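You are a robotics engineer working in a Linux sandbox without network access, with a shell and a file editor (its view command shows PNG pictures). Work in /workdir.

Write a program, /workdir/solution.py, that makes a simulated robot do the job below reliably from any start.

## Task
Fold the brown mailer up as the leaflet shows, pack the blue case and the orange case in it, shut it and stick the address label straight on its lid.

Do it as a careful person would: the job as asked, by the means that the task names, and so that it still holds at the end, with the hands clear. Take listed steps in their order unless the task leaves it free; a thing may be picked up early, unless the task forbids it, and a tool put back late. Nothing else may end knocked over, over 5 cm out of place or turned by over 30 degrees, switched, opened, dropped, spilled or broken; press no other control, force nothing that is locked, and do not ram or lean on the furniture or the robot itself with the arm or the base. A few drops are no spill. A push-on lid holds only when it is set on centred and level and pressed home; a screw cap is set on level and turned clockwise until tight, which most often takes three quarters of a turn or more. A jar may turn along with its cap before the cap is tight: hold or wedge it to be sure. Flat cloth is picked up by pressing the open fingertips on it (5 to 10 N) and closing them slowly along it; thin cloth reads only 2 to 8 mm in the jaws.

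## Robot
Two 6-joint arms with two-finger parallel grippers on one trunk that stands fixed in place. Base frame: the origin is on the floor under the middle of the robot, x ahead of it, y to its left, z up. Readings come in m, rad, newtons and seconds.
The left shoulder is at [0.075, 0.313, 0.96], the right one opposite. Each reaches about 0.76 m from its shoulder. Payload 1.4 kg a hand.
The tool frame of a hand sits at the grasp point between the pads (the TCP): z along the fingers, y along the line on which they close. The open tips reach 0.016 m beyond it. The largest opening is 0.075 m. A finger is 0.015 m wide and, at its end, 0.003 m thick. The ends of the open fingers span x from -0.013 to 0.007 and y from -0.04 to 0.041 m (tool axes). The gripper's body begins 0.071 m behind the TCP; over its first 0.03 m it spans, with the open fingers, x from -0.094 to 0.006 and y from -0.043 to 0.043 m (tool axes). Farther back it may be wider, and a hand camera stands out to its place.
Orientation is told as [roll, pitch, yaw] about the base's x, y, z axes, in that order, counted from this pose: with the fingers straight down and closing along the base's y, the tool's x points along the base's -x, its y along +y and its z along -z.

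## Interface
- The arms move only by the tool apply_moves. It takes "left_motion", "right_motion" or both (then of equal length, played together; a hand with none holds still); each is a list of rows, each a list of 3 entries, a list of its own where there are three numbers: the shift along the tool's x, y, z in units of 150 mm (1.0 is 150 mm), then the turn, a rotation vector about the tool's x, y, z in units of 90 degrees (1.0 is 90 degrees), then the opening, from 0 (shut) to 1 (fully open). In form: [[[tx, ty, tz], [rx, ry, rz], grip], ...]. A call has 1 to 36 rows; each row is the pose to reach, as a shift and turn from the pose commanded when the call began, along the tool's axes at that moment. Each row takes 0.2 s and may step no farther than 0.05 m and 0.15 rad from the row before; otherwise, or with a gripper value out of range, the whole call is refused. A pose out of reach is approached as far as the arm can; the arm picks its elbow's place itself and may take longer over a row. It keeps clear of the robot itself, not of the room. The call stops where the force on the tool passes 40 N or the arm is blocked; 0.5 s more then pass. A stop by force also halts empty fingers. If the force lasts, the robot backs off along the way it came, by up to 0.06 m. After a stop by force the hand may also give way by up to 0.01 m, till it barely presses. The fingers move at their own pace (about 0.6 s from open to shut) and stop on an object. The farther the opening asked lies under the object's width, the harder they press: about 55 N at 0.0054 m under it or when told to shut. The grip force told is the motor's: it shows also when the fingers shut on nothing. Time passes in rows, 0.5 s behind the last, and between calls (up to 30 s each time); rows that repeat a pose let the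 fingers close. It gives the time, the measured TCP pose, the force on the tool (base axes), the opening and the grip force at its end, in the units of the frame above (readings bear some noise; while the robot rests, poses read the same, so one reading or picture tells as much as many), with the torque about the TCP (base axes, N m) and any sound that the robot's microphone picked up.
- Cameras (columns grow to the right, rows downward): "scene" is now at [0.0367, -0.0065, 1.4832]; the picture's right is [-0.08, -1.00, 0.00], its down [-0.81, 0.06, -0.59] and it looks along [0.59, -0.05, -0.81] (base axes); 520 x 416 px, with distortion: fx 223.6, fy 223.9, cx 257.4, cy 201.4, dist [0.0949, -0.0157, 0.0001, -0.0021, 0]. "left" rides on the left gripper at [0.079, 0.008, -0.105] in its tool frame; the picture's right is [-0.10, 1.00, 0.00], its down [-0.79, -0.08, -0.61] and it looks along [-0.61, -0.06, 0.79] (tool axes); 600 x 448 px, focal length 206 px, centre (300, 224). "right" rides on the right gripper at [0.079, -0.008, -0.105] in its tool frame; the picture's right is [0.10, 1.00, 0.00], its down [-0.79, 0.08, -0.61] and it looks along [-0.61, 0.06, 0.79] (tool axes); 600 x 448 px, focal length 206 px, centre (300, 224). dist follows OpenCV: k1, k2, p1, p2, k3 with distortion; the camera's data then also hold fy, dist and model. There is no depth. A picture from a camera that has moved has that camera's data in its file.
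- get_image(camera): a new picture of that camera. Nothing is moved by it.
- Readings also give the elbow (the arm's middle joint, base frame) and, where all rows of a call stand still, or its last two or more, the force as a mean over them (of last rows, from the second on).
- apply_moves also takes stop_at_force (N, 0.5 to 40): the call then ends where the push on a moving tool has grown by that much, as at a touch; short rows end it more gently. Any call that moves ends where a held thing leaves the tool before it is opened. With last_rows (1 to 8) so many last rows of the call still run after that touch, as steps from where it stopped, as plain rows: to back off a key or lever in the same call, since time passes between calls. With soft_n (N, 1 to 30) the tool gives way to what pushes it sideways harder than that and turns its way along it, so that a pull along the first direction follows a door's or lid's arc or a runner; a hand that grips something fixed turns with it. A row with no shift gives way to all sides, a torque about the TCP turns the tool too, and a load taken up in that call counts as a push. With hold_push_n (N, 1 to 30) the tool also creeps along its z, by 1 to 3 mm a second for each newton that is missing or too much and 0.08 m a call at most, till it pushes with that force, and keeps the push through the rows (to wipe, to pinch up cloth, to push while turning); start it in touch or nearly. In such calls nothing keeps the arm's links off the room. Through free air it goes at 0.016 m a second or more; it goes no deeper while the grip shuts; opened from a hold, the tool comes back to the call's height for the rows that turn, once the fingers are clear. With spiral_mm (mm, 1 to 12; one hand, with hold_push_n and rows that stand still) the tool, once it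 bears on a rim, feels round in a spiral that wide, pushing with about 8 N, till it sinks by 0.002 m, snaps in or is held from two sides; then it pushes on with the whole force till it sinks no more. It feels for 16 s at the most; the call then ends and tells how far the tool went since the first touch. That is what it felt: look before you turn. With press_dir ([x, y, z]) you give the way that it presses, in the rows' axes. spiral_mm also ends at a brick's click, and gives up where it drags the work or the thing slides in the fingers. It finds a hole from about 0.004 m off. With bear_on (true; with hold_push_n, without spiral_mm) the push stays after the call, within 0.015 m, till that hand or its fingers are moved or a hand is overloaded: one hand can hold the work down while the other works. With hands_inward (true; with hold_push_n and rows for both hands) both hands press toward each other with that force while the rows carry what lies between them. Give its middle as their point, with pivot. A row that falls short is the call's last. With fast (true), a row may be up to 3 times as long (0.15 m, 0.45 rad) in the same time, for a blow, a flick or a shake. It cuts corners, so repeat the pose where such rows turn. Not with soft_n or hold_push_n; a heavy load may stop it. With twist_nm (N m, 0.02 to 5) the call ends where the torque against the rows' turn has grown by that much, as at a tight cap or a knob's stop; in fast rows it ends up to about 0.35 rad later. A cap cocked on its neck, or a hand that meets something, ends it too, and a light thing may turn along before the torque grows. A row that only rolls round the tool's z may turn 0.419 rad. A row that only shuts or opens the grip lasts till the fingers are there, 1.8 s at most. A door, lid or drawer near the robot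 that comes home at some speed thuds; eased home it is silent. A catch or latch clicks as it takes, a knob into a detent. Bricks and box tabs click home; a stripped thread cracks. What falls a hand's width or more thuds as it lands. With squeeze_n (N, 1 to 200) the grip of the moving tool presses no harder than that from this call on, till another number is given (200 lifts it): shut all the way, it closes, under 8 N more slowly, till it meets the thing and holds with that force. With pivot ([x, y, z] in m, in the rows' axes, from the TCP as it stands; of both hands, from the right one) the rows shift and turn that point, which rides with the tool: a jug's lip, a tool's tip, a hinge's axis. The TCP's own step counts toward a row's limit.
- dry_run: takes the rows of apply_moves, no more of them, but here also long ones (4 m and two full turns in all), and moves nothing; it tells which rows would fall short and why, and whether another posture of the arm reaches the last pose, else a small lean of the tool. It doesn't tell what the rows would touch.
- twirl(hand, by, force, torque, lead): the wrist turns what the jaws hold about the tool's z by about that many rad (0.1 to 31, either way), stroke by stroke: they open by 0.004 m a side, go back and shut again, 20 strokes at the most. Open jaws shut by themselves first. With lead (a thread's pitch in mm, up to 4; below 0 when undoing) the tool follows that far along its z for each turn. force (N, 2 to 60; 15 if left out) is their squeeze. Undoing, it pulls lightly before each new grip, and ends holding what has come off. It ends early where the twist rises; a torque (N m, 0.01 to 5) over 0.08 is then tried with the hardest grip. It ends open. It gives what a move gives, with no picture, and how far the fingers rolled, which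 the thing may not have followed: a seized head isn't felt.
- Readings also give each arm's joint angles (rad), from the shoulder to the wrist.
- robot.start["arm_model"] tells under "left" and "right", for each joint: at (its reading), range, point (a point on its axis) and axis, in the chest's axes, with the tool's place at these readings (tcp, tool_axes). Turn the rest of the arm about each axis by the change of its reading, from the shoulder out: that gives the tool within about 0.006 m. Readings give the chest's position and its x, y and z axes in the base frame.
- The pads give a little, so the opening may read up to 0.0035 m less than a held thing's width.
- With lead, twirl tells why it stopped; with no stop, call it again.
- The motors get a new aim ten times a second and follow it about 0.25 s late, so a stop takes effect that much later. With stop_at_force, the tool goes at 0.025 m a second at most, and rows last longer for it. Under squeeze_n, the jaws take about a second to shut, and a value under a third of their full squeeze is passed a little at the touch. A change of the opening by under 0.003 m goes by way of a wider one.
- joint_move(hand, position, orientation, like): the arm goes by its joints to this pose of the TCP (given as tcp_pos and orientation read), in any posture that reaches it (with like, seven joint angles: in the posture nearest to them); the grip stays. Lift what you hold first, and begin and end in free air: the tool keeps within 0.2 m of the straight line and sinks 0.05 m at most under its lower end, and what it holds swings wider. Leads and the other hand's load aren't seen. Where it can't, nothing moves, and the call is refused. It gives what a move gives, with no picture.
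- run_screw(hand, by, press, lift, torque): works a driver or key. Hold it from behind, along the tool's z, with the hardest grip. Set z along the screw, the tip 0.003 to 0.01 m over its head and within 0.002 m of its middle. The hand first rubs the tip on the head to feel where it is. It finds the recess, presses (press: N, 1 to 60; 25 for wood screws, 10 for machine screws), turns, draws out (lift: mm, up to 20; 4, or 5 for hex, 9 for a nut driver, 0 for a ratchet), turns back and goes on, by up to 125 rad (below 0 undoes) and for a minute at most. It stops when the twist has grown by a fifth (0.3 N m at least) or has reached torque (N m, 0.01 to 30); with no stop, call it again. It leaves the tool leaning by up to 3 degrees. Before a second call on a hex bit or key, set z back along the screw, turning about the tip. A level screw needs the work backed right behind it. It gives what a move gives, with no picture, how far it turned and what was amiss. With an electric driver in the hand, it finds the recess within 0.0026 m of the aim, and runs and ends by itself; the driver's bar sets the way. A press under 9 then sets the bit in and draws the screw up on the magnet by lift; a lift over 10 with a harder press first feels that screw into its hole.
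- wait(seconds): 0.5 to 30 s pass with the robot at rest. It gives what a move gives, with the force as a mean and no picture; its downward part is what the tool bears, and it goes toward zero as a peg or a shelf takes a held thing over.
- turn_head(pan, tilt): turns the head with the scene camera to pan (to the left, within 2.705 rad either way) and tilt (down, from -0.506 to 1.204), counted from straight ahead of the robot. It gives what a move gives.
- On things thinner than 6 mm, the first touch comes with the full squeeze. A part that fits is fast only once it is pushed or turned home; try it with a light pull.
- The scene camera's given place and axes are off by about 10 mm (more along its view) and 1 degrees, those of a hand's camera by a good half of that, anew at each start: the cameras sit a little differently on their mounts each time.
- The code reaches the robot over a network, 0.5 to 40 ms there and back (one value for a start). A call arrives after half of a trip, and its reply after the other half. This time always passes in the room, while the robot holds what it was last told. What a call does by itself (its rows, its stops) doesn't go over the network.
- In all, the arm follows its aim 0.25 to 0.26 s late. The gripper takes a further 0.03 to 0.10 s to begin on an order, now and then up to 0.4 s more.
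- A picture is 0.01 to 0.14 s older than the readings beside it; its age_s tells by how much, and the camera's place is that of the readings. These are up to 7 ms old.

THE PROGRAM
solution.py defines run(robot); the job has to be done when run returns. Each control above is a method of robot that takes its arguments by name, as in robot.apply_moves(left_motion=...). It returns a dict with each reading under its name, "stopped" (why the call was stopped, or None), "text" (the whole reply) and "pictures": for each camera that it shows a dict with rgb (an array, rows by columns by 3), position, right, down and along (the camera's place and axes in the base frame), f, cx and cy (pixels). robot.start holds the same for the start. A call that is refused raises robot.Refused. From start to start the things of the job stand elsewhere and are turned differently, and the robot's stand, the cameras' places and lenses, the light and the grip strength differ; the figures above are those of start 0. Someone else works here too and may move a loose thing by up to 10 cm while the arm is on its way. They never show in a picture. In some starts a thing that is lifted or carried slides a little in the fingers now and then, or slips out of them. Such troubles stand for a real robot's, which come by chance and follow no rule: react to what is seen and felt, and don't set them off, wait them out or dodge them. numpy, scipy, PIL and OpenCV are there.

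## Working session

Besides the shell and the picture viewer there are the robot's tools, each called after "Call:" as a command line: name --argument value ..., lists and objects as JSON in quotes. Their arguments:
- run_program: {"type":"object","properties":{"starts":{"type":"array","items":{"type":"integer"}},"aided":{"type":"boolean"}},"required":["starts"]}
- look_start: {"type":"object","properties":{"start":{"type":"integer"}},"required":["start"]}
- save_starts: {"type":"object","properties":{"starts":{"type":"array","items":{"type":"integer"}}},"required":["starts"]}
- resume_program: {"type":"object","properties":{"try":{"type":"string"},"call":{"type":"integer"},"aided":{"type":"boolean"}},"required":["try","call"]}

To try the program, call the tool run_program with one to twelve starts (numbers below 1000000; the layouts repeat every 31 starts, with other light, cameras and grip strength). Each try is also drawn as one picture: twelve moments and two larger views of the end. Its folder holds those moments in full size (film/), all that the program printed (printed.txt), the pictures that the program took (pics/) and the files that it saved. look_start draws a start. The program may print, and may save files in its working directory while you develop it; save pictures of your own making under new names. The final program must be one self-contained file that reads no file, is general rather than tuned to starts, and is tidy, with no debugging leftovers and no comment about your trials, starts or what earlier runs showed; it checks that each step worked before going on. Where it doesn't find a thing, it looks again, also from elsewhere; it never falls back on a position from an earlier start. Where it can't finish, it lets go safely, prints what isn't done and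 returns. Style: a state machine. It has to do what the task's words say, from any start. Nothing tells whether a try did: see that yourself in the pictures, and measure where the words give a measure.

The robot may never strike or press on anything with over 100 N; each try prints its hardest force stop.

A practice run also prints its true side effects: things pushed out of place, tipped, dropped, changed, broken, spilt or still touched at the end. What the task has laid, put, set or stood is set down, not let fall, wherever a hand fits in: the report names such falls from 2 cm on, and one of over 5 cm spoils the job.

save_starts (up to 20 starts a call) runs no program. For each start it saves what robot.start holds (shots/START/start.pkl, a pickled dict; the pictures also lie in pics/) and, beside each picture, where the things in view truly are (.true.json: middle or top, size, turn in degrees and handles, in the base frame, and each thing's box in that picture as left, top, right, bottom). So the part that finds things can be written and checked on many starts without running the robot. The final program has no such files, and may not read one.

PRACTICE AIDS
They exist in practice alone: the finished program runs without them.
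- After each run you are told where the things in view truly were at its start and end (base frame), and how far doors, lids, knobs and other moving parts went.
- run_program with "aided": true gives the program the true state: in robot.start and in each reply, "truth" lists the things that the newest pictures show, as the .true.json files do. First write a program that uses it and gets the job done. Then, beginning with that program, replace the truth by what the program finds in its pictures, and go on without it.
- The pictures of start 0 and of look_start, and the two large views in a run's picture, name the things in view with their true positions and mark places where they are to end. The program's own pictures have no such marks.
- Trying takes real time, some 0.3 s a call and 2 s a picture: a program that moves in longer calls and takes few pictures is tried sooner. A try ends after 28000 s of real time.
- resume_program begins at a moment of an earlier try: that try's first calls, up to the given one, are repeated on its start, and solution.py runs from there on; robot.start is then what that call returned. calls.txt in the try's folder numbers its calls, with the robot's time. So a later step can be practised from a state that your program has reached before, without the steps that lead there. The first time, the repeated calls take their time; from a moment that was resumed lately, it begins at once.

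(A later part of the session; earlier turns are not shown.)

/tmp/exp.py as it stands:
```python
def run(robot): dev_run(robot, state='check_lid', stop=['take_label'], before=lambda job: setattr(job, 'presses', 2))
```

```bash
cd /workdir; cut -c1-150 runs/122_start58/log.txt | sed 's/ at <x.*//' | grep -v "peer room" | head -120
```

```text
 793 resumed /workdir/runs/120_start58/at_check_lid.pkl
 793 STATE check_lid #441
 793   fit n315/0.86 m 3 -1 -0 0d back 92()
 798   .go l(-80 -14 120) lag(-1 1 -5) g72.7 back 91 rfe 90 ri 100 ro 90 rt 79 rw 92 | m 3 -1 -0 0d
 798   fit n183/0.84 m 5 6 -5 1d z 5() back 92(91) lid 90(86) flap 90(92)
 798 gaping 1.9 slit 1.5
 802 STATE open_lid #445
 808   .press_on l(-78 -26 62) lag(2 4 4) g0.2  | m 8 2 -0 -2d
 808 press 9 [-3.3  0.5 13.6]
 817   .open_lid r(6 -50 39) lag(6 -4 -13) g0.2  | m 8 6 -0 0d
 822   .open_lid r(7 -15 114) lag(7 -3 -16) g0.2  | m 8 6 -0 0d
 823   .open_lid r(-1 -33 148) lag(-1 -3 -6) g0.2  | m 8 6 -0 0d
 825   fit n121/0.86 m 1 -1 -0 1d back 92(91) lid 50(85) flap 70(92)
 827   .hold_flap r(-5 -44 93) lag(1 0 -7) g72.7  | m 1 -1 -0 1d
 829   .shut r(-6 -9 140) lag(0 1 -6) g9.5  | m 1 -1 -0 1d
 830   .shut r(-6 -10 139) lag(0 1 -6) g0.0  | m 1 -1 -0 1d
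 830 TROUBLE Trouble('the right hand missed the tuck flap') [('open_lid', 2525), ('hold_flap', 2376)] back 91 flap 92 front 82 lfe 90 li 98 lo 90 lt 8
 830 STATE review_box #456
 832   .withdraw l(-119 -55 104) lag(1 -1 0) g0.2  | m 1 -1 -0 1d
 838   .withdraw r(35 -47 157) lag(-1 -0 -5) g0.0  | m 1 -1 -0 1d
 843   fit n322/0.88 m 3 -2 -0 0d back 93(91) lid 41(85) flap 30(92)
 843 STATE check_lid #461
 843   fit n312/0.88 m 3 -2 -0 0d back 93(91)
 847   fit n175/0.94 m 5 6 -4 1d z 4() back 93(91) lid 90(85) flap 90(92)
 847 gaping 1.9 slit 1.5
 851 STATE press_lid #465
 858   .meet_lid r(49 -33 55) lag(4 -4 -5) g0.0 flap 88 lid 91 | m 3 -2 -0 0d
 860   .press_lid r(52 -31 54) lag(7 -13 -2) g0.0  | m 3 -2 -0 0d
 861   .press_lid r(48 -34 55) lag(3 -7 -2) g0.0  | m 3 -2 -0 0d
 872   .ease r(48 -29 59) lag(3 -2 2) g0.0  | m 3 -2 -0 0d
 873   .lift_off r(47 -26 103) lag(2 1 -4) g0.0 flap 94 lid 82 | m 3 -2 -0 0d
 878 STATE check_lid #473
 878   fit n344/0.86 m 3 -2 -0 0d back 92(91)
 882   fit n140/0.67 m -0 2 -2 1d z 2() back 93(91) lid 90(82) flap 90(94)
 882 gaping 6.2 slit 5.0
 888 STATE press_lid #477
 894   .meet_lid r(47 -33 56) lag(2 -5 -10) g0.2 flap 88 lid 91 | m 3 -2 -0 0d
 896   .press_lid r(48 -32 54) lag(3 -13 -2) g0.2  | m 3 -2 -0 0d
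 897   .press_lid r(45 -36 55) lag(0 -9 -2) g0.2  | m 3 -2 -0 0d
 908   .ease r(47 -28 59) lag(2 -1 2) g0.2  | m 3 -2 -0 0d
 909   .lift_off r(47 -27 102) lag(2 -0 -5) g0.2 flap 92 lid 85 | m 3 -2 -0 0d
 914 STATE check_lid #485
 914   fit n346/0.85 m 3 -1 -0 1d back 92(91)
 918   fit n169/0.80 m -0 3 -3 1d z 3() back 94(91) lid 90(85) flap 90(92)
 918 gaping 3.1 slit 2.5
 922 STATE open_lid #489
 929   .press_on l(-79 -29 61) lag(1 1 3) g0.0  | m 5 0 -0 -0d
 929 press 9 [-6.5  3.1 18.5]
 938   .open_lid r(7 -48 42) lag(7 -3 -12) g0.3  | m 6 8 -0 2d
 943   .open_lid r(7 -15 112) lag(7 -3 -18) g0.3  | m 6 8 -0 2d
 944   .open_lid r(1 -33 147) lag(1 -2 -7) g0.3  | m 6 8 -0 2d
 946   fit n100/0.78 m 3 -1 -0 0d back 92(91) lid 50(84) flap 70(93)
 947   .hold_flap r(-5 -46 95) lag(1 -2 -6) g72.9  | m 3 -1 -0 0d
 950   .shut r(-7 -11 140) lag(-1 -1 -5) g0.2  | m 3 -1 -0 0d
 950 TROUBLE Trouble('the right hand missed the tuck flap') [('open_lid', 2525), ('hold_flap', 2376)] back 91 flap 93 front 82 lfe 90 li 98 lo 90 lt 8
 950 STATE review_box #499
 952   .withdraw l(-119 -53 101) lag(1 0 -2) g0.0  | m 3 -1 -0 0d
 958   .withdraw r(35 -48 158) lag(-0 -0 -6) g0.2  | m 3 -1 -0 0d
 963   fit n430/0.86 m 2 -2 -0 -0d back 92(91) lid 35(84) flap 27(93)
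 963 STATE check_lid #504
 963   fit n425/0.86 m 3 -2 -0 -0d back 92(91)
 969   fit n169/0.94 m 1 1 -7 -0d z 7() back 93(91) lid 81(84) flap 90(93)
 969 gaping 5.9 slit 1.5
 975 STATE press_lid #508
 981   .meet_lid r(46 -32 55) lag(1 -4 -10) g0.0 flap 88 lid 91 | m 3 -2 -0 -0d
 983   .press_lid r(49 -31 54) lag(4 -12 -3) g0.0  | m 3 -2 -0 -0d
 984   .press_lid r(46 -34 54) lag(1 -7 -2) g0.0  | m 3 -2 -0 -0d
 996   .ease r(47 -23 62) lag(2 4 5) g0.0 flap 91 lid 87 | m 3 -2 -0 -0d
 997   .lift_off r(47 -27 102) lag(2 -0 -4) g0.0  | m 3 -2 -0 -0d
1002 STATE check_lid #516
1002   fit n339/0.81 m 3 -2 -0 -0d back 92(91)
1006   fit n193/0.96 m -0 2 -3 0d z 3() back 94(91) lid 90(87) flap 90(91)
1006 gaping 0.0 slit 0.0
1011 STATE take_label #520
1011 HALT
```

```bash
cd /workdir && ls && cat mk.sh && wc -l src/*.py && ls runs | tail -5 && cat trb
```

```text
__pycache__
dev
l
mk.sh
my
old
pics
runs
shots
solution.py
src
src_bak_0015
src_bak_0130
src_bak_1710
src_bak_1850
src_bak_1935
src_bak_2020
src_bak_2045
src_bak_2100
src_bak_2200
start0
trb
#!/bin/bash
# development build: library + hooks + stdin
cd /workdir; cat - > /tmp/exp.py; cat src/[a-y]_*.py dev/hooks.py /tmp/exp.py > solution.py; python -c "compile(open('solution.py').read(),'s','exec')"
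   114 src/a_geom.py
   196 src/b_rig.py
   181 src/c_model.py
   121 src/d_plan.py
   300 src/e_see.py
   261 src/f_cell.py
   158 src/g_poses.py
   238 src/h_layout.py
   353 src/i_skills.py
   737 src/j_job.py
  2659 total
119_start59
119_start60
120_start58
121_start59
122_start58
#!/bin/bash
# usage: tr RUN : troubles of a batch
for d in $(ls -d /workdir/runs/$1_start* | sort -t t -k3 -n); do echo "== ${d##*start}: $(grep -E "DONE|FAIL|GAVE" $d/log.txt | cut -c1-160 | tr '\n' ' ') $(grep -h "true label" $d/log.txt | tail -1 | cut -c11-)"; grep -h "TROUBLE" $d/log.txt | sed -E "s/\('(run|run_both|move|_play)', [0-9]+\),? ?//g; s/\] .*//; s/TROUBLE (Trouble)?//; s/[()']//g; s/, [0-9]+//g" | cut -c1-130; done
```

```bash
cd /workdir && cat src/j_job.py
```

```text
# ---------------------------------------------------------------- the job, as a state machine

# For each state that sorts things out after a failure, the states that it serves.
REVIEWS = {
    "look_round": (),
    "review_blank": ("clear_cases", "slide_blank", "pinch_side", "take_front"),
    "review_front": ("raise_floor", "crease_back", "stand_front"),
    "review_side": ("fold_ears", "lift_side", "roll_side", "seat_side", "swap_hands"),
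    "review_box": ("place_box", "fetch_box", "pack", "fold_wings", "bend_flap", "tuck_lid", "press_lid", "check_lid", "open_lid"),
    "review_label": ("take_label", "stick_label", "smooth_label")}
TRIES = 4
PARTS = ("left side", "right side", "blue case", "orange case", "lid", "label")


class Job(Skills):
    """Each state is a method that does one step, checks it and names the next state."""

    def __init__(self, robot):
        super().__init__(robot)
        self.grasp = FRONT_GRASP
        self.side = "left"
        self.presses = 0
        self.done, self.visits = set(), Counter()

    def work(self, state="look_round"):
        failures = Counter()
        while state:
            dev_state(self, state)  #DEV
            self.visits[state] += 1
            try:
                state = getattr(self, state)()
            except (Trouble, self.robot.Refused) as trouble:
                dev_trouble(self, trouble)  #DEV
                failures[state, self.side] += 0.5 if isinstance(trouble, (Slipped, Moved)) else 1
                if failures[state, self.side] >= TRIES:
                    return self.give_up(trouble)
                state = next(review for review, states in REVIEWS.items() if state in (review, *states))

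    def give_up(self, trouble):
        for _ in range(2):
            with suppress(Trouble, self.robot.Refused):
                self.clear_hands()
        note("GAVE UP")  #DEV
        print("Stopped, as %s. Not done: %s." % (trouble, ", ".join(part for part in PARTS if part not in self.done)))

    # ------------------------------------------------------------ getting ready

    def look_round(self):
        self.take(self.robot.turn_head(pan=0.0, tilt=1.0))
        self.park("right", "left")
        view = self.look()
        fit = self.find_blank(view, LOOSE)
        self.mailer = fit.thing
        if self.sight_blank(view) is None:
            raise Trouble("the flat mailer isn't to be seen")
        self.survey(view)
        self.calibrate()
        for name in CASES:
            self.spot_case(name)
        self.park()
        self.survey(self.look())
        x, y, yaw = STATIONS["closing"][0]
        self.choose_label_hold([Mailer(x=x, y=y, yaw=yaw + turn) for turn in (-10, 0, 10)])
        for name in STATIONS:
            self.choose_station(name, but=CASES)
        return "clear_cases"

    def clear_cases(self):
        """Take the cases out of the room that the folding needs."""
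        self.measure()
        for name in CASES:
            self.spot_case(name)
        balls = self.work_balls()
        for name in sorted(CASES, key=lambda name: self.cases[name]["x"]):
            room = (self.cases[name].distance(balls[:, :3]) - balls[:, 3]).min()
            if room < 0.012:
                self.move_case(name, balls, room)
        self.park()
        for name in CASES:
            self.spot_case(name)
        return "slide_blank"

    def slide_blank(self):
        self.measure()
        for _ in range(9):
            if apart(self.mailer, self.stations["scoop"]) < 0.014:
                return "pinch_side"
            self.slide_stroke(self.slide_path()[1])
        raise Trouble("the blank doesn't slide to its place")

    def review_blank(self):
        self.clear_hands()
        self.mailer = Mailer(x=self.mailer["x"], y=self.mailer["y"], yaw=self.mailer["yaw"])
        return "clear_cases"

    # ------------------------------------------------------------ front and back wall

    def touch_end(self, m, tilt, grip):
        """Run the left hand's outer fingertip along the table up to the end of the left side. Gives the blank as it is felt there."""
        def way(r, **more):
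            return end_way(m, 0, r, tilt, grip, **more)

        self.run("left", way(125, above=8), way(124, above=2), way(124, down=4), step=0.007, ramp=2)
        self.run("left", way(115, inward=4, down=4), step=0.007, ramp=1.5, rest=1)
        miss = m.own(self["left"].tip(finger_toward(way(0).R, -EZ))) + [FLOOR_X + 114, 0, 0]
        dev_side('touch %s' % miss)  #DEV
        x, y, z = m.at(np.clip(miss[0], -6, 6), 0, np.clip(miss[2], -4, 4))
        return m.but(x=x, y=y, z=z - TABLE)

    def scoop_side(self, m):
        """Curl the end up by the friction of a pad on its edge, till it stays off the table; then slide the pad under it and pinch."""
        for tilt, lifts in ((10, (2, 10)), (14, (2, 10, 20, 31))):
            felt = self.touch_end(m, tilt, 0.55)
            self.run("left", end_way(felt, 0, 115, tilt, 0.55, inward=4), end_way(felt, 2, 115, tilt, 0.55, inward=4), step=0.005, ramp=1.5)
            self.run("left", *[end_way(felt, lift, 114, tilt, 0.55, inward=3.5, up=0.5) for lift in lifts[1:]], step=0.009, rest=len(lifts) // 2)
            dev_side('up')  #DEV
            self.run("left", end_way(felt, lifts[-1] / 3, 115, tilt, 0.55, inward=1.5), end_way(felt, lifts[-1] / 3, 127, tilt, 0.55), step=0.012)
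            dev_side('off')  #DEV
        self.run("left", end_way(felt, 0, 125, 25, 0.36, above=4), end_way(felt, 0, 123, 25, 0.36, down=2), end_way(felt, 0, 114, 25, 0.36, inward=2.5, down=2), step=0.007, ramp=1.5)
        dev_side('in')  #DEV
        self.run("left", end_way(felt, 5, 112, 35, 0.36, inward=2.5), end_way(felt, 9, 106, 50, 0.36, inward=2.5), end_way(felt, 12, 96, 62, 0.3, inward=2.5, up=0.3), step=0.007, rest=1)
        dev_side('under')  #DEV
        R = self["left"].goal.R
        finger = finger_toward(R, -EZ)
        tip = self["left"].tip(finger)
        self.run("left", at_tip(tip, R, 0.3, finger, m.way(1, 0, 0.5)), at_tip(tip, R, 0.04, finger, 0.5 * EZ))
        return self.shut("left")

    def pinch_side(self):
        """Work a finger under the end of the left side, which is limp enough for that, while the right hand holds the blank."""
        m = self.mailer
        point = m.at(40, -10, 3)
        R = self.best_axes("right", [(m, point + EZ * 0.001, end_way(m, 0, 123, 10, 0.6))], ("floor", "table"), m.R @ heading(-20, 62, 0, -1), (0, 15, 28, 40))
        self.go("left", end_way(m, 0, 123, 10, 0.6, above=25))
        self.go("right", at_tip(point + EZ * 0.025, R))
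        m = self.confirm()
        self.press_on(at_tip(m.at(40, -10, 3), R), "right", 14)
        for _ in range(4):
            if self.scoop_side(m):
                break
            self.run("left", end_way(m, 12, 130, 50, 0.55), end_way(m, 6, 125, 10, 0.55), step=0.02)
        else:
            raise Trouble("the left hand doesn't get under the blank")
        self.lift_off("right")
        return "take_front"

    def take_front(self):
        """Lift the blank by its left side, and hand its front wall to the right hand."""
        self.park("right")
        self.mailer = hanging(self.stations["handover"])
        start, end = self["left"].goal, lifted_way(self.mailer)
        self.run("left", start.but(EZ * 0.03), start.toward(end, 0.25).but(EZ * 0.02), end, step=0.02)
        self.wait(1)
        sway = {"x": 0.012, "y": 0.012, "yaw": 5, "roll": 5, "pitch": 5, "back": 2, "left outer": 6, "left inner": 8}
        self.go("right", front_way(self.measure(sway).but(front=4), FRONT_GRASP).back(0.055, 0.9))
        way = front_way(self.measure(sway).but(front=4), FRONT_GRASP)
        self.run("right", way.back(0.04, 0.9), way.but(grip=0.9), step=0.015)
        self.run("right", way.but(grip=0.16), rest=1)
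        if not self.shut("right"):
            raise Trouble("the right hand missed the front wall")
        self.let_go("left", 0.6, 0.05)
        return "raise_floor"

    def measure_grasp(self, free):
        """See the mailer, and with it where the right hand holds the front wall."""
        R, t = self.measure(free).frames["front"]
        (x, y, _), fingers = (self["right"].tip() - t) @ R * 1000, self["right"].pose[1][:, 2] @ R
        self.grasp = x, -FLOOR_Y - y, np.degrees(np.arctan2(-fingers[0], fingers[1]))
        note("grasp", np.array(self.grasp))  #DEV

    def hold_front(self, *steps, **options):
        """Take the front wall through (mailer, push) pairs."""
        self.run("right", *[front_way(m, self.grasp, push) for m, push in steps], **options)
        self.mailer = steps[-1][0]

    def raise_floor(self):
        """Stand the floor up about the back crease, while the left hand holds the back wall down."""
        self.hold_front((self.stations["raising"].but(plate=20, front=8, z=0.008), (0, 0)), step=0.015)
        self.mailer = self.stations["raising"].but(propped=1, pitch=-16, back=7, front=9)
        self.measure_grasp({"pitch": 4, "roll": 3, "front": 4, "back": 4})
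        m = self.stations["raising"].but(plate=20, front=8)
        point = m.at(-25, 80, 3)
        scenes = [(m.but(plate=a), point + EZ * 0.001, front_way(m.but(plate=a), self.grasp)) for a in (20, 82)]
        R = self.best_axes("left", scenes, ("back", "lid", "table"), m.R @ aim(lean(15, 126), rot_z(200 * DEG)[:, 0]), (0, 15, 28, 40))
        self.go("left", at_tip(point + EZ * 0.04, R))
        self.run_both({"left": at_tip(point + EZ * 0.014, R), "right": front_way(m, self.grasp)}, step=0.012)
        self.press_on(at_tip(point, R), "left", 16)
        self.mailer = m.but(plate=22, front=5)
        self.measure_grasp({"plate": 3, "front": 4, "lid": 3})
        m = self.mailer.but(front=3, lid=0)
        for plate in (35, 60, 82):
            c, s = np.cos(plate * DEG), np.sin(plate * DEG)
            self.hold_front((m.but(plate=plate), (2 * s + plate / 20 * c, 2 * c - plate / 20 * s)), step=0.015)
        self.lift_off("left", 0.02)
        self.done.add("floor")
        self.park("left")
        return "crease_back"

    def crease_back(self):
        """Turn the blank to where the right hand can bend the back crease right over, and then to where its sides are folded."""
        m, there = self.mailer.but(yaw=wrap(self.mailer["yaw"], 360), front=2), self.stations["creasing"]
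        self.hold_front((m.but(plate=76, z=0.005), (0, 0)), *[(spun(m, there, t).but(plate=76 + 10 * t, z=0.008), (0, 0)) for t in np.linspace(0, 1, 7)])
        for plate, push in ((88, (0, -2)), (95, (1.5, -6)), (108, (1, -6)), (120, (0, -6)), (132, (-1, -5)), (143, (-1.5, -4))):
            self.hold_front((there.but(plate=plate), push), step=0.012)
        self.hold_front((there.but(plate=151), (-1.5, -4)))
        self.wait(20)
        self.done.add("back")
        self.hold_front((there.but(plate=120), (0, -3)), (there.but(plate=100, z=0.008), (0, 0)))
        m = self.stations["left"]
        self.hold_front(*[(swung_back(there, m, t), (0, 0)) for t in np.linspace(0, 1, 6)])
        return "stand_front"

    def stand_front(self):
        """Lay the floor on the table, which leaves the back wall standing, and fold the front wall up."""
        m = self.mailer.but({name: self.stations["left"][name] for name in ("x", "y", "z", "yaw", "roll", "pitch", "plate", "back")})
        self.hold_front((m.but(plate=36, front=4, z=0.004), (0, 0)), (m.but(plate=20, front=24), (0, -2)),
                        (m.but(front=52), (0, -3)), (m.but(front=75), (0, -4)), (m.but(front=88), (0, -5)), step=0.015)
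        self.fold(back=78, front=87)
        self.measure_grasp({"back": 8, "lid": 3, "front": 3})
        return "fold_ears"

    def review_front(self):
        """Take the front wall again if it was lost and stands off the table."""
        self.withdraw("left")
        if not self["right"].holds:
            self.withdraw("right")
            self.fold(z=0, roll=0, pitch=0, propped=0)
            stances = [{"plate": 0, "back": 0}] + [{"plate": a * on_lid, "back": a * (1 - on_lid)} for a in (25, 50, 75) for on_lid in (0, 1)]
            m = self.measure({"plate": 8, "back": 8, "front": 10}, [stances, [{"front": a} for a in (0, 30, 55)]])
            way = front_way(m, FRONT_GRASP)
            if way.tip[2] < TABLE + 0.012:
                return "review_blank"
            self.go("right", way.back(0.05, 0.5))
            self.run("right", way.but(grip=0.5), step=0.015)
            if not self.shut("right"):
                raise Trouble("the right hand missed the front wall")
            self.grasp = FRONT_GRASP
        return "stand_front" if "back" in self.done else "crease_back" if "floor" in self.done else "raise_floor"

    # ------------------------------------------------------------ the sides

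    def fold_ears(self):
        """Fold in the two ears of a side, while the other hand presses the box onto the table."""
        hand, s = self.side, -SIDE[self.side]
        self.run(OTHER[hand], self[OTHER[hand]].goal.but(push=-12 * EZ), ramp=4)
        for wall, k, spot in (("back", 1, (35, 17)), ("front", -1, (31, 27))):
            ear = "%s %s ear" % (hand, wall)
            if ear not in self.done:
                usual = aim(lean(40, 90 - 90 * s - 25 * k * s), -s * EX)
                self.overbend(hand, ear, (s * (EAR_X + spot[0]), k * (FLOOR_Y + spot[1])), 158, 40 / spot[0], usual,
                              (20, 30, 40, 50, 60), [self.mailer.but(back=92)] * (wall == "back"))
                self.done.add(ear)
        self.measure({"back": 5, "lid": 3})
        return "lift_side"

    def lift_side(self):
        """Tip the box with the other hand, so that a fingertip gets under a side that lies flat, and set it down again."""
        m, hand, other = self.mailer, self.side, OTHER[self.side]
        self.clicked = False
        self.go(hand, side_way(m, hand, 0, 0, 60, r=76, y=-20, off=0, above=20))
        hold = self.ease(other)

        def tipped(share):
            if hand == "left":
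                return hold.but(EZ * 0.04 * share)
            return turned(hold, m.at(-85, 0, 0), m.way(0, -12 * DEG * share, 0)).but(push=-3 * EZ)

        self.run(other, tipped(1), step=0.02)
        self.run(hand, side_way(m, hand, 0, 0, 60, r=36, y=-20, off=0, above=13), step=0.015)
        lifts = [side_way(m, hand, 20, 0, 60, y=-16, press=1), side_way(m, hand, 25, 0, 59, press=1.3), side_way(m, hand, 30, 0, 56, press=1.3)]
        self.run_both({hand: lifts, other: [tipped(0.5), hold, hold.but(push=-14 * EZ)]}, step=0.012, ramp=5)
        self.fold(side_folds(hand, 30, 0))
        m = self.measure({"back": 4, hand + " outer": 10, hand + " inner": 8})
        if m[hand + " outer"] < 9:
            raise Trouble("the fingertip didn't get under the %s side" % hand)
        self.run(hand, side_way(m, hand, 50, 0, 42, press=1.2), step=0.012)
        if hand == "left":
            self.stand_side(rest=3)
            self.run(hand, side_way(m, hand, 60, 0, 30), side_way(m, hand, 35, 0, 50), side_way(m, hand, 35, 0, 50, r=80), step=0.015)
< truncated lines 282-462 >
...          [[{wing: angle} for angle in (0, 30, 60, 95)] for wing in wings])

    def fold_wings(self):
        """Fold each wing of the lid in, while the other hand steadies the lid by its tuck flap."""
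        for turn, hand in enumerate(("right", "left") * 3):
            s, wing = -SIDE[hand], hand + " wing"
            enough = 91 if turn < 4 else 75
            before = self.measure_lid()
            if before[wing] < enough:
                self.hold_flap(OTHER[hand], -25 * s)
                m = self.measure({"back": 3, "lid": 5, "flap": 8})
                self.overbend(hand, wing, (s * (LID_X + 32), 160), 178, 2.2, aim(lean(60, 90 - 100 * s), -s * EX), (30, 45, 60, 75),
                              counter=self[OTHER[hand]].goal.but(push=m.way(0, -4.5, -4)))
                self.park(hand)
                self.let_go(OTHER[hand], 0.8, 0.07)
                self.fold(back=83, lid=0, flap=max(8, before["flap"]))
                self.park()
            elif self.mailer[OTHER[hand] + " wing"] >= enough:
                self.fold(WINGS_IN)
                if self.astray():
                    return "fetch_box"
                return "tuck_lid" if self.visits["open_lid"] and self.mailer["flap"] > 35 else "bend_flap"
        raise Trouble("the lid's wings don't stay folded")

    def bend_flap(self):
        """Crease the tuck flap with the right hand."""
        self.hold_flap("right", BENDING_X)
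        m = self.mailer.but(back=81)
        for lid, tilt in ((-4, 35), (-14, 55), (-18, 72), (-20, 87)):
            if tilt > flap_slope(m):
                self.run("right", flap_grip(m.but(lid=lid, flap=tilt + 9 - lid), "right", BENDING_X, tilt, push=(0.7, -2.5)), step=0.015)
        self.wait(3)
        self.run("right", flap_grip(m.but(back=83, lid=0, flap=62), "right", BENDING_X, 55), step=0.02)
        self.let_go("right", 0.8, 0.07)
        self.fold(back=83, lid=0, flap=56)
        self.park("right")
        self.measure({"back": 3, "lid": 4, "flap": 10})
        return "tuck_lid"

    def fork_flap(self):
        """Bend the tuck flap down with one of the left fingertips and bring the other one up behind the lid.
        Gives how firm the flap has proved: its crease goes limp if the lid has to be opened again."""
        def standing(m):
            return m.but(back=83, lid=max(0, m["back"] + m["lid"] - 83), flap=56)

        bend, firmnesses = (104, (0.3, 0.55, 0.8, 1.0)) if self.visits["open_lid"] else (110, (1.0, 1.2))
        self.go("left", flap_press(standing(self.mailer), 15, 1, off=25))
        m = standing(self.confirm({"back": 3, "lid": 4, "flap": 8}))
        self.run("left", flap_press(m, 5, 1, off=4), step=0.01)
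        if self.lag("left") > 0.013:
            raise Trouble("the left hand doesn't get to the tuck flap")
        for lid, flap, tilt, grip, press, down in ((5, 72, 5, 1, 0.3, 1.5), (8, 95, 0, 0.9, 1, 2)):
            way = flap_press(m.but(lid=m["lid"] + lid, flap=flap), tilt, grip, press=press, down=down)
            self.run("left", way.but(push=way.push * firmnesses[0]), step=0.01)
        way = flap_press(m.but(lid=m["lid"] + 8, flap=bend), 0, 0.65, press=1.2, down=1.9)
        for firm in firmnesses:
            self.run("left", way.but(push=way.push * firm), step=0.01)
            if self["left"].tip()[2] < way.tip[2] + 0.004:
                break
        self.mailer = m.but(back=84, lid=m["lid"] + 9, flap=bend + 2)
        self.run("left", *[flap_span(self.mailer, 0, grip, force * firm) for grip, force in ((0.55, 2.4), (0.47, 1.8), (FORK, 1.4))], rest=1)
        _, behind, below = (self["left"].goal.tip - self["left"].tip()) @ m.R
        if behind > 0.007 and below < -0.002 or below > 0.008 or self["left"].gap > 0.037:
            self.fold(lid=m["lid"] + 5, flap=50)
            raise Trouble("the tuck flap doesn't bend")
        return firm

    def tuck_lid(self):
        """Keep the flap bent between the left fingertips and bring the lid down, till the right hand takes it over."""
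        self.presses = 0
        firm = self.fork_flap()
        m, inward = self.mailer, 1.5 * firm
        for back, lid, tilt in ((87, 18, 5), (89, 27, 11), (90, 36, 18), (90, 45, 25), (90, 54, 33), (90, 63, 43), (90, 71, 52)):
            m = m.but(back=back, lid=max(lid, m["lid"]))
            self.run("left", flap_span(m, tilt, FORK, inward, firm * (1.3 - lid / 150)), step=0.01)
            if lid > 40 and self.lag("left") > 0.025:
                self.fold(back=86, lid=lid - 15, flap=80)
                raise Trouble("the lid catches on the box")
            bearing = -self["left"].exerted() @ m.frames["lid"][0][:, 1]
            inward = np.clip(inward + 0.4 * (2.2 * firm - bearing), -1, 2.5 * firm)
        self.run("left", flap_span(m.but(lid=74, flap=92), 50, 0.48, 0, 0.5), rest=1)
        self.mailer = m.but(back=83, lid=84, flap=86)
        self.meet_lid()
        self.run("left", self["left"].goal.back(0.02), self["left"].goal.back(0.05).but(EZ * 0.02), step=0.01)
        self.park("left")
        return "press_lid"

    def meet_lid(self):
        self.go("right", lid_press(self.mailer, off=25), margin=0.005)
        self.run("right", lid_press(self.mailer, off=4), lid_press(self.mailer, press=3), step=0.008)

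    def press_lid(self):
        """Press the lid home with the right hand, and draw it toward the front wall, which seats the flap."""
        if self.parked("right"):
            self.meet_lid()
        m = self.mailer.but(back=83)
        self.run("right", *[lid_press(m.but(lid=lid), press=force) for lid, force in ((90, 3), (95, 4), (98, 6))], step=0.008, rest=1)
        way = self["right"].goal
        self.run("right", way.but(m.way(0, -0.008, 0), push=m.way(0, -2.5, -7)), step=0.004, rest=2)
        self.wait(10)
        self.presses += 1
        self.lift_off("right", 0.05)
        self.fold(SHUT)
        self.park()
        return "check_lid"

    def check_lid(self):
        """Look at the lid from the side, to see whether it has stayed down."""
        m = self.measure({"back": 3})
        view = self.peer("left", m.at(0, -10, 58), m.at(-215, -45, 125))
        stances = [{"lid": lid, "flap": flap} for lid in range(0, 61, 15) for flap in (0, 25, 55, 85)]
        stances += [{"lid": lid, "flap": 90} for lid in (75, 90)]
        seen = self.measure({"z": 0.004, "back": 2, "lid": 6, "flap": 10}, [stances], view)
        slit = slit_width(view, seen)
        gaping = max(180 - seen["back"] - seen["lid"], 1.25 * slit)
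        note("gaping %.1f slit %.1f" % (gaping, slit))  #DEV
        self.mailer = m.but(back=seen["back"], lid=180 - seen["back"] - gaping, flap=seen["flap"])
        self.park("left")
        self.done.discard("lid")
        if gaping > 6 or slit > 0.7:
            return "press_lid" if gaping < 18 and self.presses < 2 else "open_lid" if gaping < 72 else "fold_wings"
        self.done.add("lid")
        self.presses = 0
        self.fold(SHUT)
        return None if "label" in self.done else "take_label"

    def open_lid(self):
        """Raise a lid that its flap doesn't hold and straighten the flap, with the left hand bearing on the box."""
        if self.visits["open_lid"] > 2 * TRIES:
            raise Trouble("the lid doesn't stay shut")
        self.presses = 0
        rest = at_tip(self.mailer.at(-80, -30, 58), self.mailer.R @ across("left", 25, 38))
        self.go("left", rest.but(EZ * 0.02), margin=0.008)
        self.press_on(rest, "left", 9)
        m, lid = self.mailer, self.mailer["back"] + self.mailer["lid"] - 88
        if lid > 62:
            self.go("right", flap_touch(m, lid, off=30))
            self.run("right", flap_touch(m, lid, off=8), flap_touch(m, lid, press=2), step=0.006, rest=1)
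            self.run("right", *[flap_touch(m, angle, press=2) for angle in np.linspace(lid, 38, 7)], step=0.006, rest=3)
            self.run("right", flap_touch(m, 38, off=30), step=0.012)
            self.fold(back=84, lid=50, flap=70)
        self.hold_flap("right", BENDING_X)
        m = self.mailer
        tilt = flap_slope(m)

        def way(lid):
            return flap_grip(m.but(back=83, lid=lid, flap=tilt + 7 - lid), "right", BENDING_X, tilt)

        self.run("right", *[way(lid) for lid in np.linspace(m["back"] + m["lid"] - 83, -14, 7)], step=0.012)
        self.wait(10)
        self.run("right", flap_grip(m.but(back=83, lid=8, flap=24), "right", BENDING_X, 25), step=0.015, rest=8)
        self.run("right", flap_grip(m.but(back=83, lid=5, flap=48), "right", BENDING_X, 46), step=0.015)
        self.let_go("right", 0.8, 0.07)
        self.fold(back=83, lid=5, flap=50)
        self.lift_off("left", 0.02)
        self.park()
        return "check_lid"

    def astray(self):
        """Whether the box has been moved to where the hands have no room."""
        return apart(self.mailer, self.stations["closing"]) > 0.025 and self.station_room("closing", self.mailer) < 0

    def fetch_box(self):
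        if self.visits["fetch_box"] > 2 * TRIES:
            raise Trouble("the box doesn't stay in its place")
        self.take_side()
        return "place_box"

    def review_box(self):
        """See where the box stands, and how far its lid has got."""
        self.clear_hands()
        if self.visits["tuck_lid"]:
            self.measure({"back": 3, "lid": 6, "flap": 12}, [[{"lid": angle} for angle in (0, 20, 40, 55, 90)]])
            return "check_lid"
        self.measure({"back": 3, "lid": 6, "flap": 12})
        return "fetch_box" if self.astray() else "pack"

    # ------------------------------------------------------------ the label

    def take_label(self):
        """Pinch the end of the label that stands out from the feeder, and peel it off upward."""
        self.find_label(self.look())
        self.choose_label_hold([self.mailer])

        def way(y, z, grip):
            return label_way(self.label, self.label_hold, (0, y, z), grip, self.label_rise)

        self.go("right", way(-62, 13, 0.5))
        fit = Fit(self.label, [self.look("right")], {"x": 0.004, "y": 0.004, "yaw": 3}, "bright")
        note("label", self.label, fit); compare(self)  #DEV
        if fit.share > 0.7 and apart(fit.thing, self.label) < 0.015:
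            self.set_label(fit.thing)
        else:
            before = self.label
            self.find_label(self.look())
            if apart(before, self.label) > 0.01:
                raise Moved("the label has been moved")
        rise = self.label_rise * DEG
        self.run("right", way(-24, 1, 0.5), step=0.01)
        self.shut("right", 20, way(-11 - 13 * np.cos(rise), 13 * np.sin(rise), 0))
        self.run("right", *[way(y, z, 0) for y, z in ((-22, 15), (-20, 25), (-14, 45), (-10, 75))], step=0.005)
        return "stick_label"

    def sight_label(self):
        """Hold the label over the lid and look at both. Gives the box as the right hand has to take it to be, for the label to land right."""
        m = self.measure()
        self.go("right", label_way(m, self.label_hold, (LABEL_X, LABEL_PINCH, 110), 0, 30))
        x, y, z = m.at(LABEL_X, LABEL_PINCH + 24 * np.cos(30 * DEG), 110 - 24 * np.sin(30 * DEG))
        usual = Label(x=x, y=y, z=z - TABLE, yaw=m["yaw"], pitch=-30)
        view = self.peer("left", usual.middle, usual.middle + m.way(-0.07, 0.01, 0.19))
        m = self.measure(view=view)
        rough, _ = search(view, usual, view.evidence("bright"), range(-24, 25, 6), (x - 0.025, x + 0.025), (y - 0.025, y + 0.025), z - TABLE, 0.002)
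        fit = Fit(rough, [view], {"x": 0.003, "y": 0.003, "z": 0.003, "yaw": 4, "pitch": 4}, "paper")
        note("held label", usual, fit, TRUTH.get("address label"))  #DEV
        if fit.count < 15 or fit.share < 0.5:
            raise Trouble("the right hand doesn't hold the label")
        turn = fit.thing["yaw"] - usual["yaw"]
        pinch = m.at(LABEL_X, LABEL_PINCH, 0) + usual.at(0, -24, 0) - fit.thing.at(0, -24, 0)
        return m.placed((LABEL_X, LABEL_PINCH), pinch, m["yaw"] - turn)

    def stick_label(self):
        """Lay the label on the lid, hold it there with the left hand, let it go and smooth it down."""
        aimed = self.sight_label()
        m = self.mailer

        def way(y, z, rise=25, grip=0.0, down=0):
            return label_way(aimed, self.label_hold, (LABEL_X, LABEL_PINCH + y, z), grip, rise, down)

        def wipe(y, z, down=0):
            return wipe_way(m, LABEL_X, y, z, down)

        self.run("right", way(0, 110, 30), way(0, 95, 30), way(-1, 87, 30), step=0.006)
        self.run("right", way(-5, 76, 27), way(-6, 67), way(-6, 62, down=1), step=0.004, rest=1)
        self.go("left", wipe(23, 85), margin=0.008)
        self.run("left", wipe(23, 64), wipe(23, 58, 2), wipe(23, 58, 6), step=0.006, rest=1)
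        self.run("right", way(-6, 67, grip=0.16), rest=1, squeeze_n=200)
        self.run("right", way(-27, 68, grip=0.16), way(-38, 80, grip=0.16), step=0.004)
        self.park("right")
        self.run("left", wipe(-2, 58, 6), wipe(-28, 58, 6), step=0.006)
        self.lift_off("left", 0.05)
        self.park()
        return "smooth_label"

    def smooth_label(self):
        """See that the label lies on the lid, and press its corners on."""
        m = self.measure()
        view = self.peer("left", m.at(0, 0, 58), m.at(-70, -10, 250))
        m = self.measure(view=view)
        x, y, z = m.at(LABEL_X, 0, 58)
        rough, filled = search(view, Label(x=x, y=y, z=z - TABLE, yaw=m["yaw"]), view.evidence("bright"), range(-40, 41, 8),
                               (x - 0.035, x + 0.035), (y - 0.05, y + 0.05), z - TABLE, 0.002)
        fit = Fit(rough, [view], {"x": 0.003, "y": 0.003, "yaw": 4}, "paper")
        note("stuck label %.2f" % filled, fit, m.own(fit.thing.middle), fit.thing["yaw"] - m["yaw"]); dev_label()  #DEV
        if filled < 0.4 or fit.share < 0.6:
            raise Trouble("the label doesn't lie on the lid")
        corners = [m.own(fit.thing.at(x, y, 0))[:2] for x, y in ((-15, 24), (15, 24), (15, -24), (-15, -24))]
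        self.go("left", wipe_way(m, *corners[0], 85), margin=0.008)
        for x, y in corners:
            self.run("left", *[wipe_way(m, x, y, z, down) for z, down in ((72, 0), (62, 0), (58, 2), (58, 6))], step=0.008, rest=1)
            self.run("left", wipe_way(m, x, y, 58), wipe_way(m, x, y, 72), step=0.008, ramp=3)
        self.lift_off("left")
        self.park()
        dev_label()  #DEV
        self.done.add("label")
        return "check_lid"

    def review_label(self):
        """See whether the label is still on its feeder, in the right hand or on the lid."""
        self.withdraw("left")
        if not self.parked("right"):
            self.lift_off("right", 0.04)
            self.go("right", PARK["right"].but(grip=self["right"].goal.grip))
        with suppress(Trouble):
            self.find_label(self.look())
            return "take_label"
        return "smooth_label" if self["right"].goal.grip else "stick_label"
```

```bash
cd /workdir && sed -n 280,465p src/j_job.py
```

```text
            self.stand_side(rest=3)
            self.run(hand, side_way(m, hand, 60, 0, 30), side_way(m, hand, 35, 0, 50), side_way(m, hand, 35, 0, 50, r=80), step=0.015)
            self.fold(side_folds(hand, 50, 0))
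            self.nudge_back()
            self.meet_side()
        return "roll_side"

    def stand_side(self, **options):
        m, hand = self.mailer, self.side
        self.run(hand, side_way(m, hand, 70, 0, 25, press=1.3), side_way(m, hand, 90, 5, 10, press=1.5), step=0.012, **options)

    def meet_side(self):
        """Bring a fingertip to the outside of a side that stands off the table."""
        m, hand = self.mailer, self.side
        outer, rolled = m[hand + " outer"], m[hand + " top"] + m[hand + " inner"]
        if rolled > 45:
            self.go(hand, side_way(m, hand, outer, rolled, 0, r=42, off=25, grip=0.6))
            self.run(hand, side_way(m, hand, outer, rolled, 0, r=42, off=0, grip=0.6, pull=(-1, -2)), step=0.012)
            self.run(hand, roll_way(m, hand, rolled - 10, 42, 2, (-2, -2.5)), step=0.012)
        else:
            self.go(hand, side_way(m, hand, outer - 15, 0, 50, r=80))
            self.run(hand, side_way(m, hand, outer - 15, 0, 50))
            self.run(hand, side_way(m, hand, 50, 0, 42, press=1.2), step=0.012)

    def nudge_back(self):
        """Push the back wall upright by the lid's left wing; it has sagged since it was creased."""
        m = self.mailer
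        states = [m.but(back=angle) for angle in (m["back"] - 10, m["back"], 86, 100)]
        spots = [state.on("left wing", -104, 160, -6) for state in states]
        scenes = [(max(state, m, key=lambda m: m["back"]), point, None) for state, (point, _) in zip(states, spots)]
        R = self.best_axes("left", scenes, ("left wing",), m.R @ aim(lean(45, 170), -EY), (20, 30, 40, 50, 60, 72))
        ways = [at_tip(point, R, push=Q[:, 2] * force) for (point, Q), force in zip(spots, (0, 0.2, 0.5, 0.8))]
        self.go("left", ways[0])
        self.run("left", *ways[1:], step=0.015, rest=2)
        self.run("left", ways[2].back(0), ways[1].back(0), ways[1].toward(ways[0], 0.5).back(0), step=0.015)
        self.fold(back=85)

    def roll_side(self):
        """Roll the inner wall of a side over the ears and down into the box."""
        m, hand = self.mailer, self.side
        begun = m[hand + " top"] + m[hand + " inner"]
        if begun <= 45:
            self.stand_side()
            self.run(hand, side_way(m, hand, 92, 30, 5, r=36, off=4, press=2), step=0.012)
        for rolled, r, outside, pull in ((60, 34, 4, (-2, -2)), (80, 34, 18, (-1.5, -3)), (95, 34, 16, (-1.5, -3.5)),
                                         (112, 34, 12, (-1.5, -4)), (128, 35, 2, (-1, -4)), (150, 39, 2, (0, -2)), (162, 44, 2, (0, -1))):
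            if begun <= 45:
                self.run(hand, roll_way(m, hand, rolled, r, outside, pull), step=0.012)
            elif rolled > begun - 10:
                self.run(hand, roll_way(m, hand, rolled, max(r, 42), 2, pull), step=0.012)
        self.fold(side_done(hand))
        return "seat_side"

    def seat_side(self):
        """Squeeze a rolled side lightly and stroke it downward, till the tab of its inner wall clicks into the floor."""
        hand = self.side
        way = side_grip(self.mailer, hand).but(EZ * 0.003)
        for squeeze, lift in ((20, 0), (35, 0.002), (50, 0.004)):
            self.run(hand, way.but(EZ * lift), rest=6, squeeze_n=squeeze, step=0.005)
            width = self[hand].gap
            note('grip', self.reply[hand + '_grip_force'])  #DEV
            if width < 0.0105:
                break
            self.run(hand, way.but(EZ * lift, width / OPENING + 0.12), rest=1)
        if not 0.005 < width < 0.014 or self.lag(hand) > 0.025:
            raise Trouble("the %s side didn't roll over" % hand)
        for _ in range(7):
            light = way.but(EZ * 0.004, width / OPENING)
            self.run(hand, way.but(grip=0.18), way.but(EZ * 0.007, 0.18), light, rest=3, squeeze_n=200)
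            before = self[hand].tip()[2]
            self.move({hand: [light.but(push=-14 * EZ), light.but(-EZ * 0.014, push=-14 * EZ)]}, ramp=4, step=0.003, rest=2)
            slid = before - self[hand].tip()[2] > 0.007
            self.run(hand, light.but(-EZ * 0.011), ramp=8)
            self.run(hand, way.but(-EZ * 0.007, 0.18), rest=1)
            if self.clicked and slid:
                break
            width += -0.0003 if slid else 0.0005
        self.run(hand, way.but(grip=0.18), step=0.005)
        if not self.clicked:
            raise Trouble("the tab of the %s side didn't click home" % hand)
        self.done.add(hand + " side")
        return "swap_hands" if hand == "left" else "place_box"

    def swap_hands(self):
        """Hold the box by its finished side, and carry it to where the right hand has room."""
        if not self.shut("left", 50, side_grip(self.mailer, "left"), (5, 16)):
            raise Trouble("the left hand didn't get hold of the side wall")
        self.side = "right"
        if not self.parked("right"):
            self.let_go("right", 0.25, 0.07)
            self.go("right", PARK["right"].but([0.05, 0.12, 0]))
        self.fold(front=83)
        self.carry_box(self.stations["right"])
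        self.measure({"back": 3, "lid": 3})
        return "fold_ears"

    def review_side(self):
        """See how far a side has got, and take hold of the box again if it was lost."""
        hand, holder = self.side, OTHER[self.side]
        self.withdraw(hand)
        if self[holder].holds:
            self.ease(holder)
        else:
            self.withdraw(holder)
        stages = [side_folds(hand, *folds) for folds in ((3, 0), (30, 0), (50, 0), (52, 60), (60, 110), (90, 180))]
        m = self.measure({"back": 6, "lid": 3, hand + " outer": 8, hand + " inner": 12}, [stages])
        if not self[holder].holds and hand + " side" not in self.done and hand == "left":
            return "review_front"
        if not self[holder].holds or hand + " side" in self.done:
            self.take_side()
            return "swap_hands"
        if hand + " front ear" not in self.done or m[hand + " outer"] < 25:
            return "fold_ears"
        self.clicked = m[hand + " top"] + m[hand + " inner"] > 150  # it stays rolled by itself only with its tab in
        if self.clicked:
            self.go(hand, side_grip(m, hand, 0.5).back(0.075))
            self.run(hand, side_grip(m, hand, 0.5).but(EZ * 0.003), step=0.015)
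            return "seat_side"
        if hand == "left" and m["back"] < 82:
            self.nudge_back()
        self.meet_side()
        return "roll_side"

    # ------------------------------------------------------------ packing and closing

    def place_box(self):
        """Carry the box to where it is packed and shut."""
        if not self.parked("right"):
            self.let_go("right", 0.4, 0.08)
            self.park("right")
        self.fold(BOXED)
        self.choose_station("closing", but=[name for name in CASES if name + " case" in self.done])
        station = self.stations["closing"]
        self.carry_box(station.placed((0, WING_DRIFT), station.middle, station["yaw"]))
        self.let_go("left", 0.45, 0.08)
        return "pack"

    def pack(self):
        """Lay the cases side by side into the box."""
        for _ in range(6):
            self.park()
            self.measure({"back": 3, "lid": 3})
            view = self.look()
            inside = {name: self.case_in_box(name, view) for name in CASES}
            self.done -= {name + " case" for name in CASES}
            self.done |= {name + " case" for name in CASES if inside[name] is not None}
            outside = [name for name in CASES if inside[name] is None]
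            if not outside:
                return "fold_wings"
            for name in outside:
                self.spot_case(name)
            name = max(outside, key=lambda name: self.case_hold(name, self.cases[name], [PACKING_LEAN])[2])
            room = self.case_hold(name, self.cases[name], [PACKING_LEAN])[2]
            if room < 0.002:
                rim = rim_points(self.mailer)
                self.move_case(name, np.c_[rim, np.full(len(rim), 0.02)], room)
            taken = [x for x in inside.values() if x is not None]
            self.pack_case(name, -30 * np.sign(taken[0]) if taken else 30)
        raise Trouble("the cases don't stay in the box")

    def hold_flap(self, hand, x):
        """Pinch the tuck flap. The hand goes along with the lid as the pinch bends it, so that the box stays where it is."""
        def opened(m):
            way = flap_grip(m.but(flap=max(10, m["flap"])), hand, x, np.clip(flap_slope(m), 25, 60), 0.8)
            droop = np.clip(flap_slope(m) / 30 - 3, 0, 1)
            return way.but(m.way(0, -0.005, -0.008) * droop, 0.8 + 0.15 * droop)

        self.go(hand, opened(self.mailer).back(0.06))
        m = self.confirm({"back": 3, "lid": 4, "flap": 8})
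        self.run(hand, opened(m), step=0.015)
        tilt = np.clip(flap_slope(m), 20, 60)
        bend = tilt - flap_slope(m)
        self.fold(lid=m["lid"] + 0.35 * bend, flap=m["flap"] + 0.65 * bend)
        if not self.shut(hand, 40, flap_grip(self.mailer, hand, x, tilt)):
            raise Trouble("the %s hand missed the tuck flap" % hand)
        if self.mailer["lid"] < 20:
            self.run(hand, flap_grip(self.mailer, hand, x, tilt, push=(0, -3)))

    def measure_lid(self):
        """See the box with its lid standing open, and how far its wings are folded."""
        wings = [hand + " wing" for hand in HANDS]
        return self.measure({"back": 3, "lid": 4, "flap": 8} | dict.fromkeys(wings, 10),
                            [[{wing: angle} for angle in (0, 30, 60, 95)] for wing in wings])

    def fold_wings(self):
        """Fold each wing of the lid in, while the other hand steadies the lid by its tuck flap."""
```

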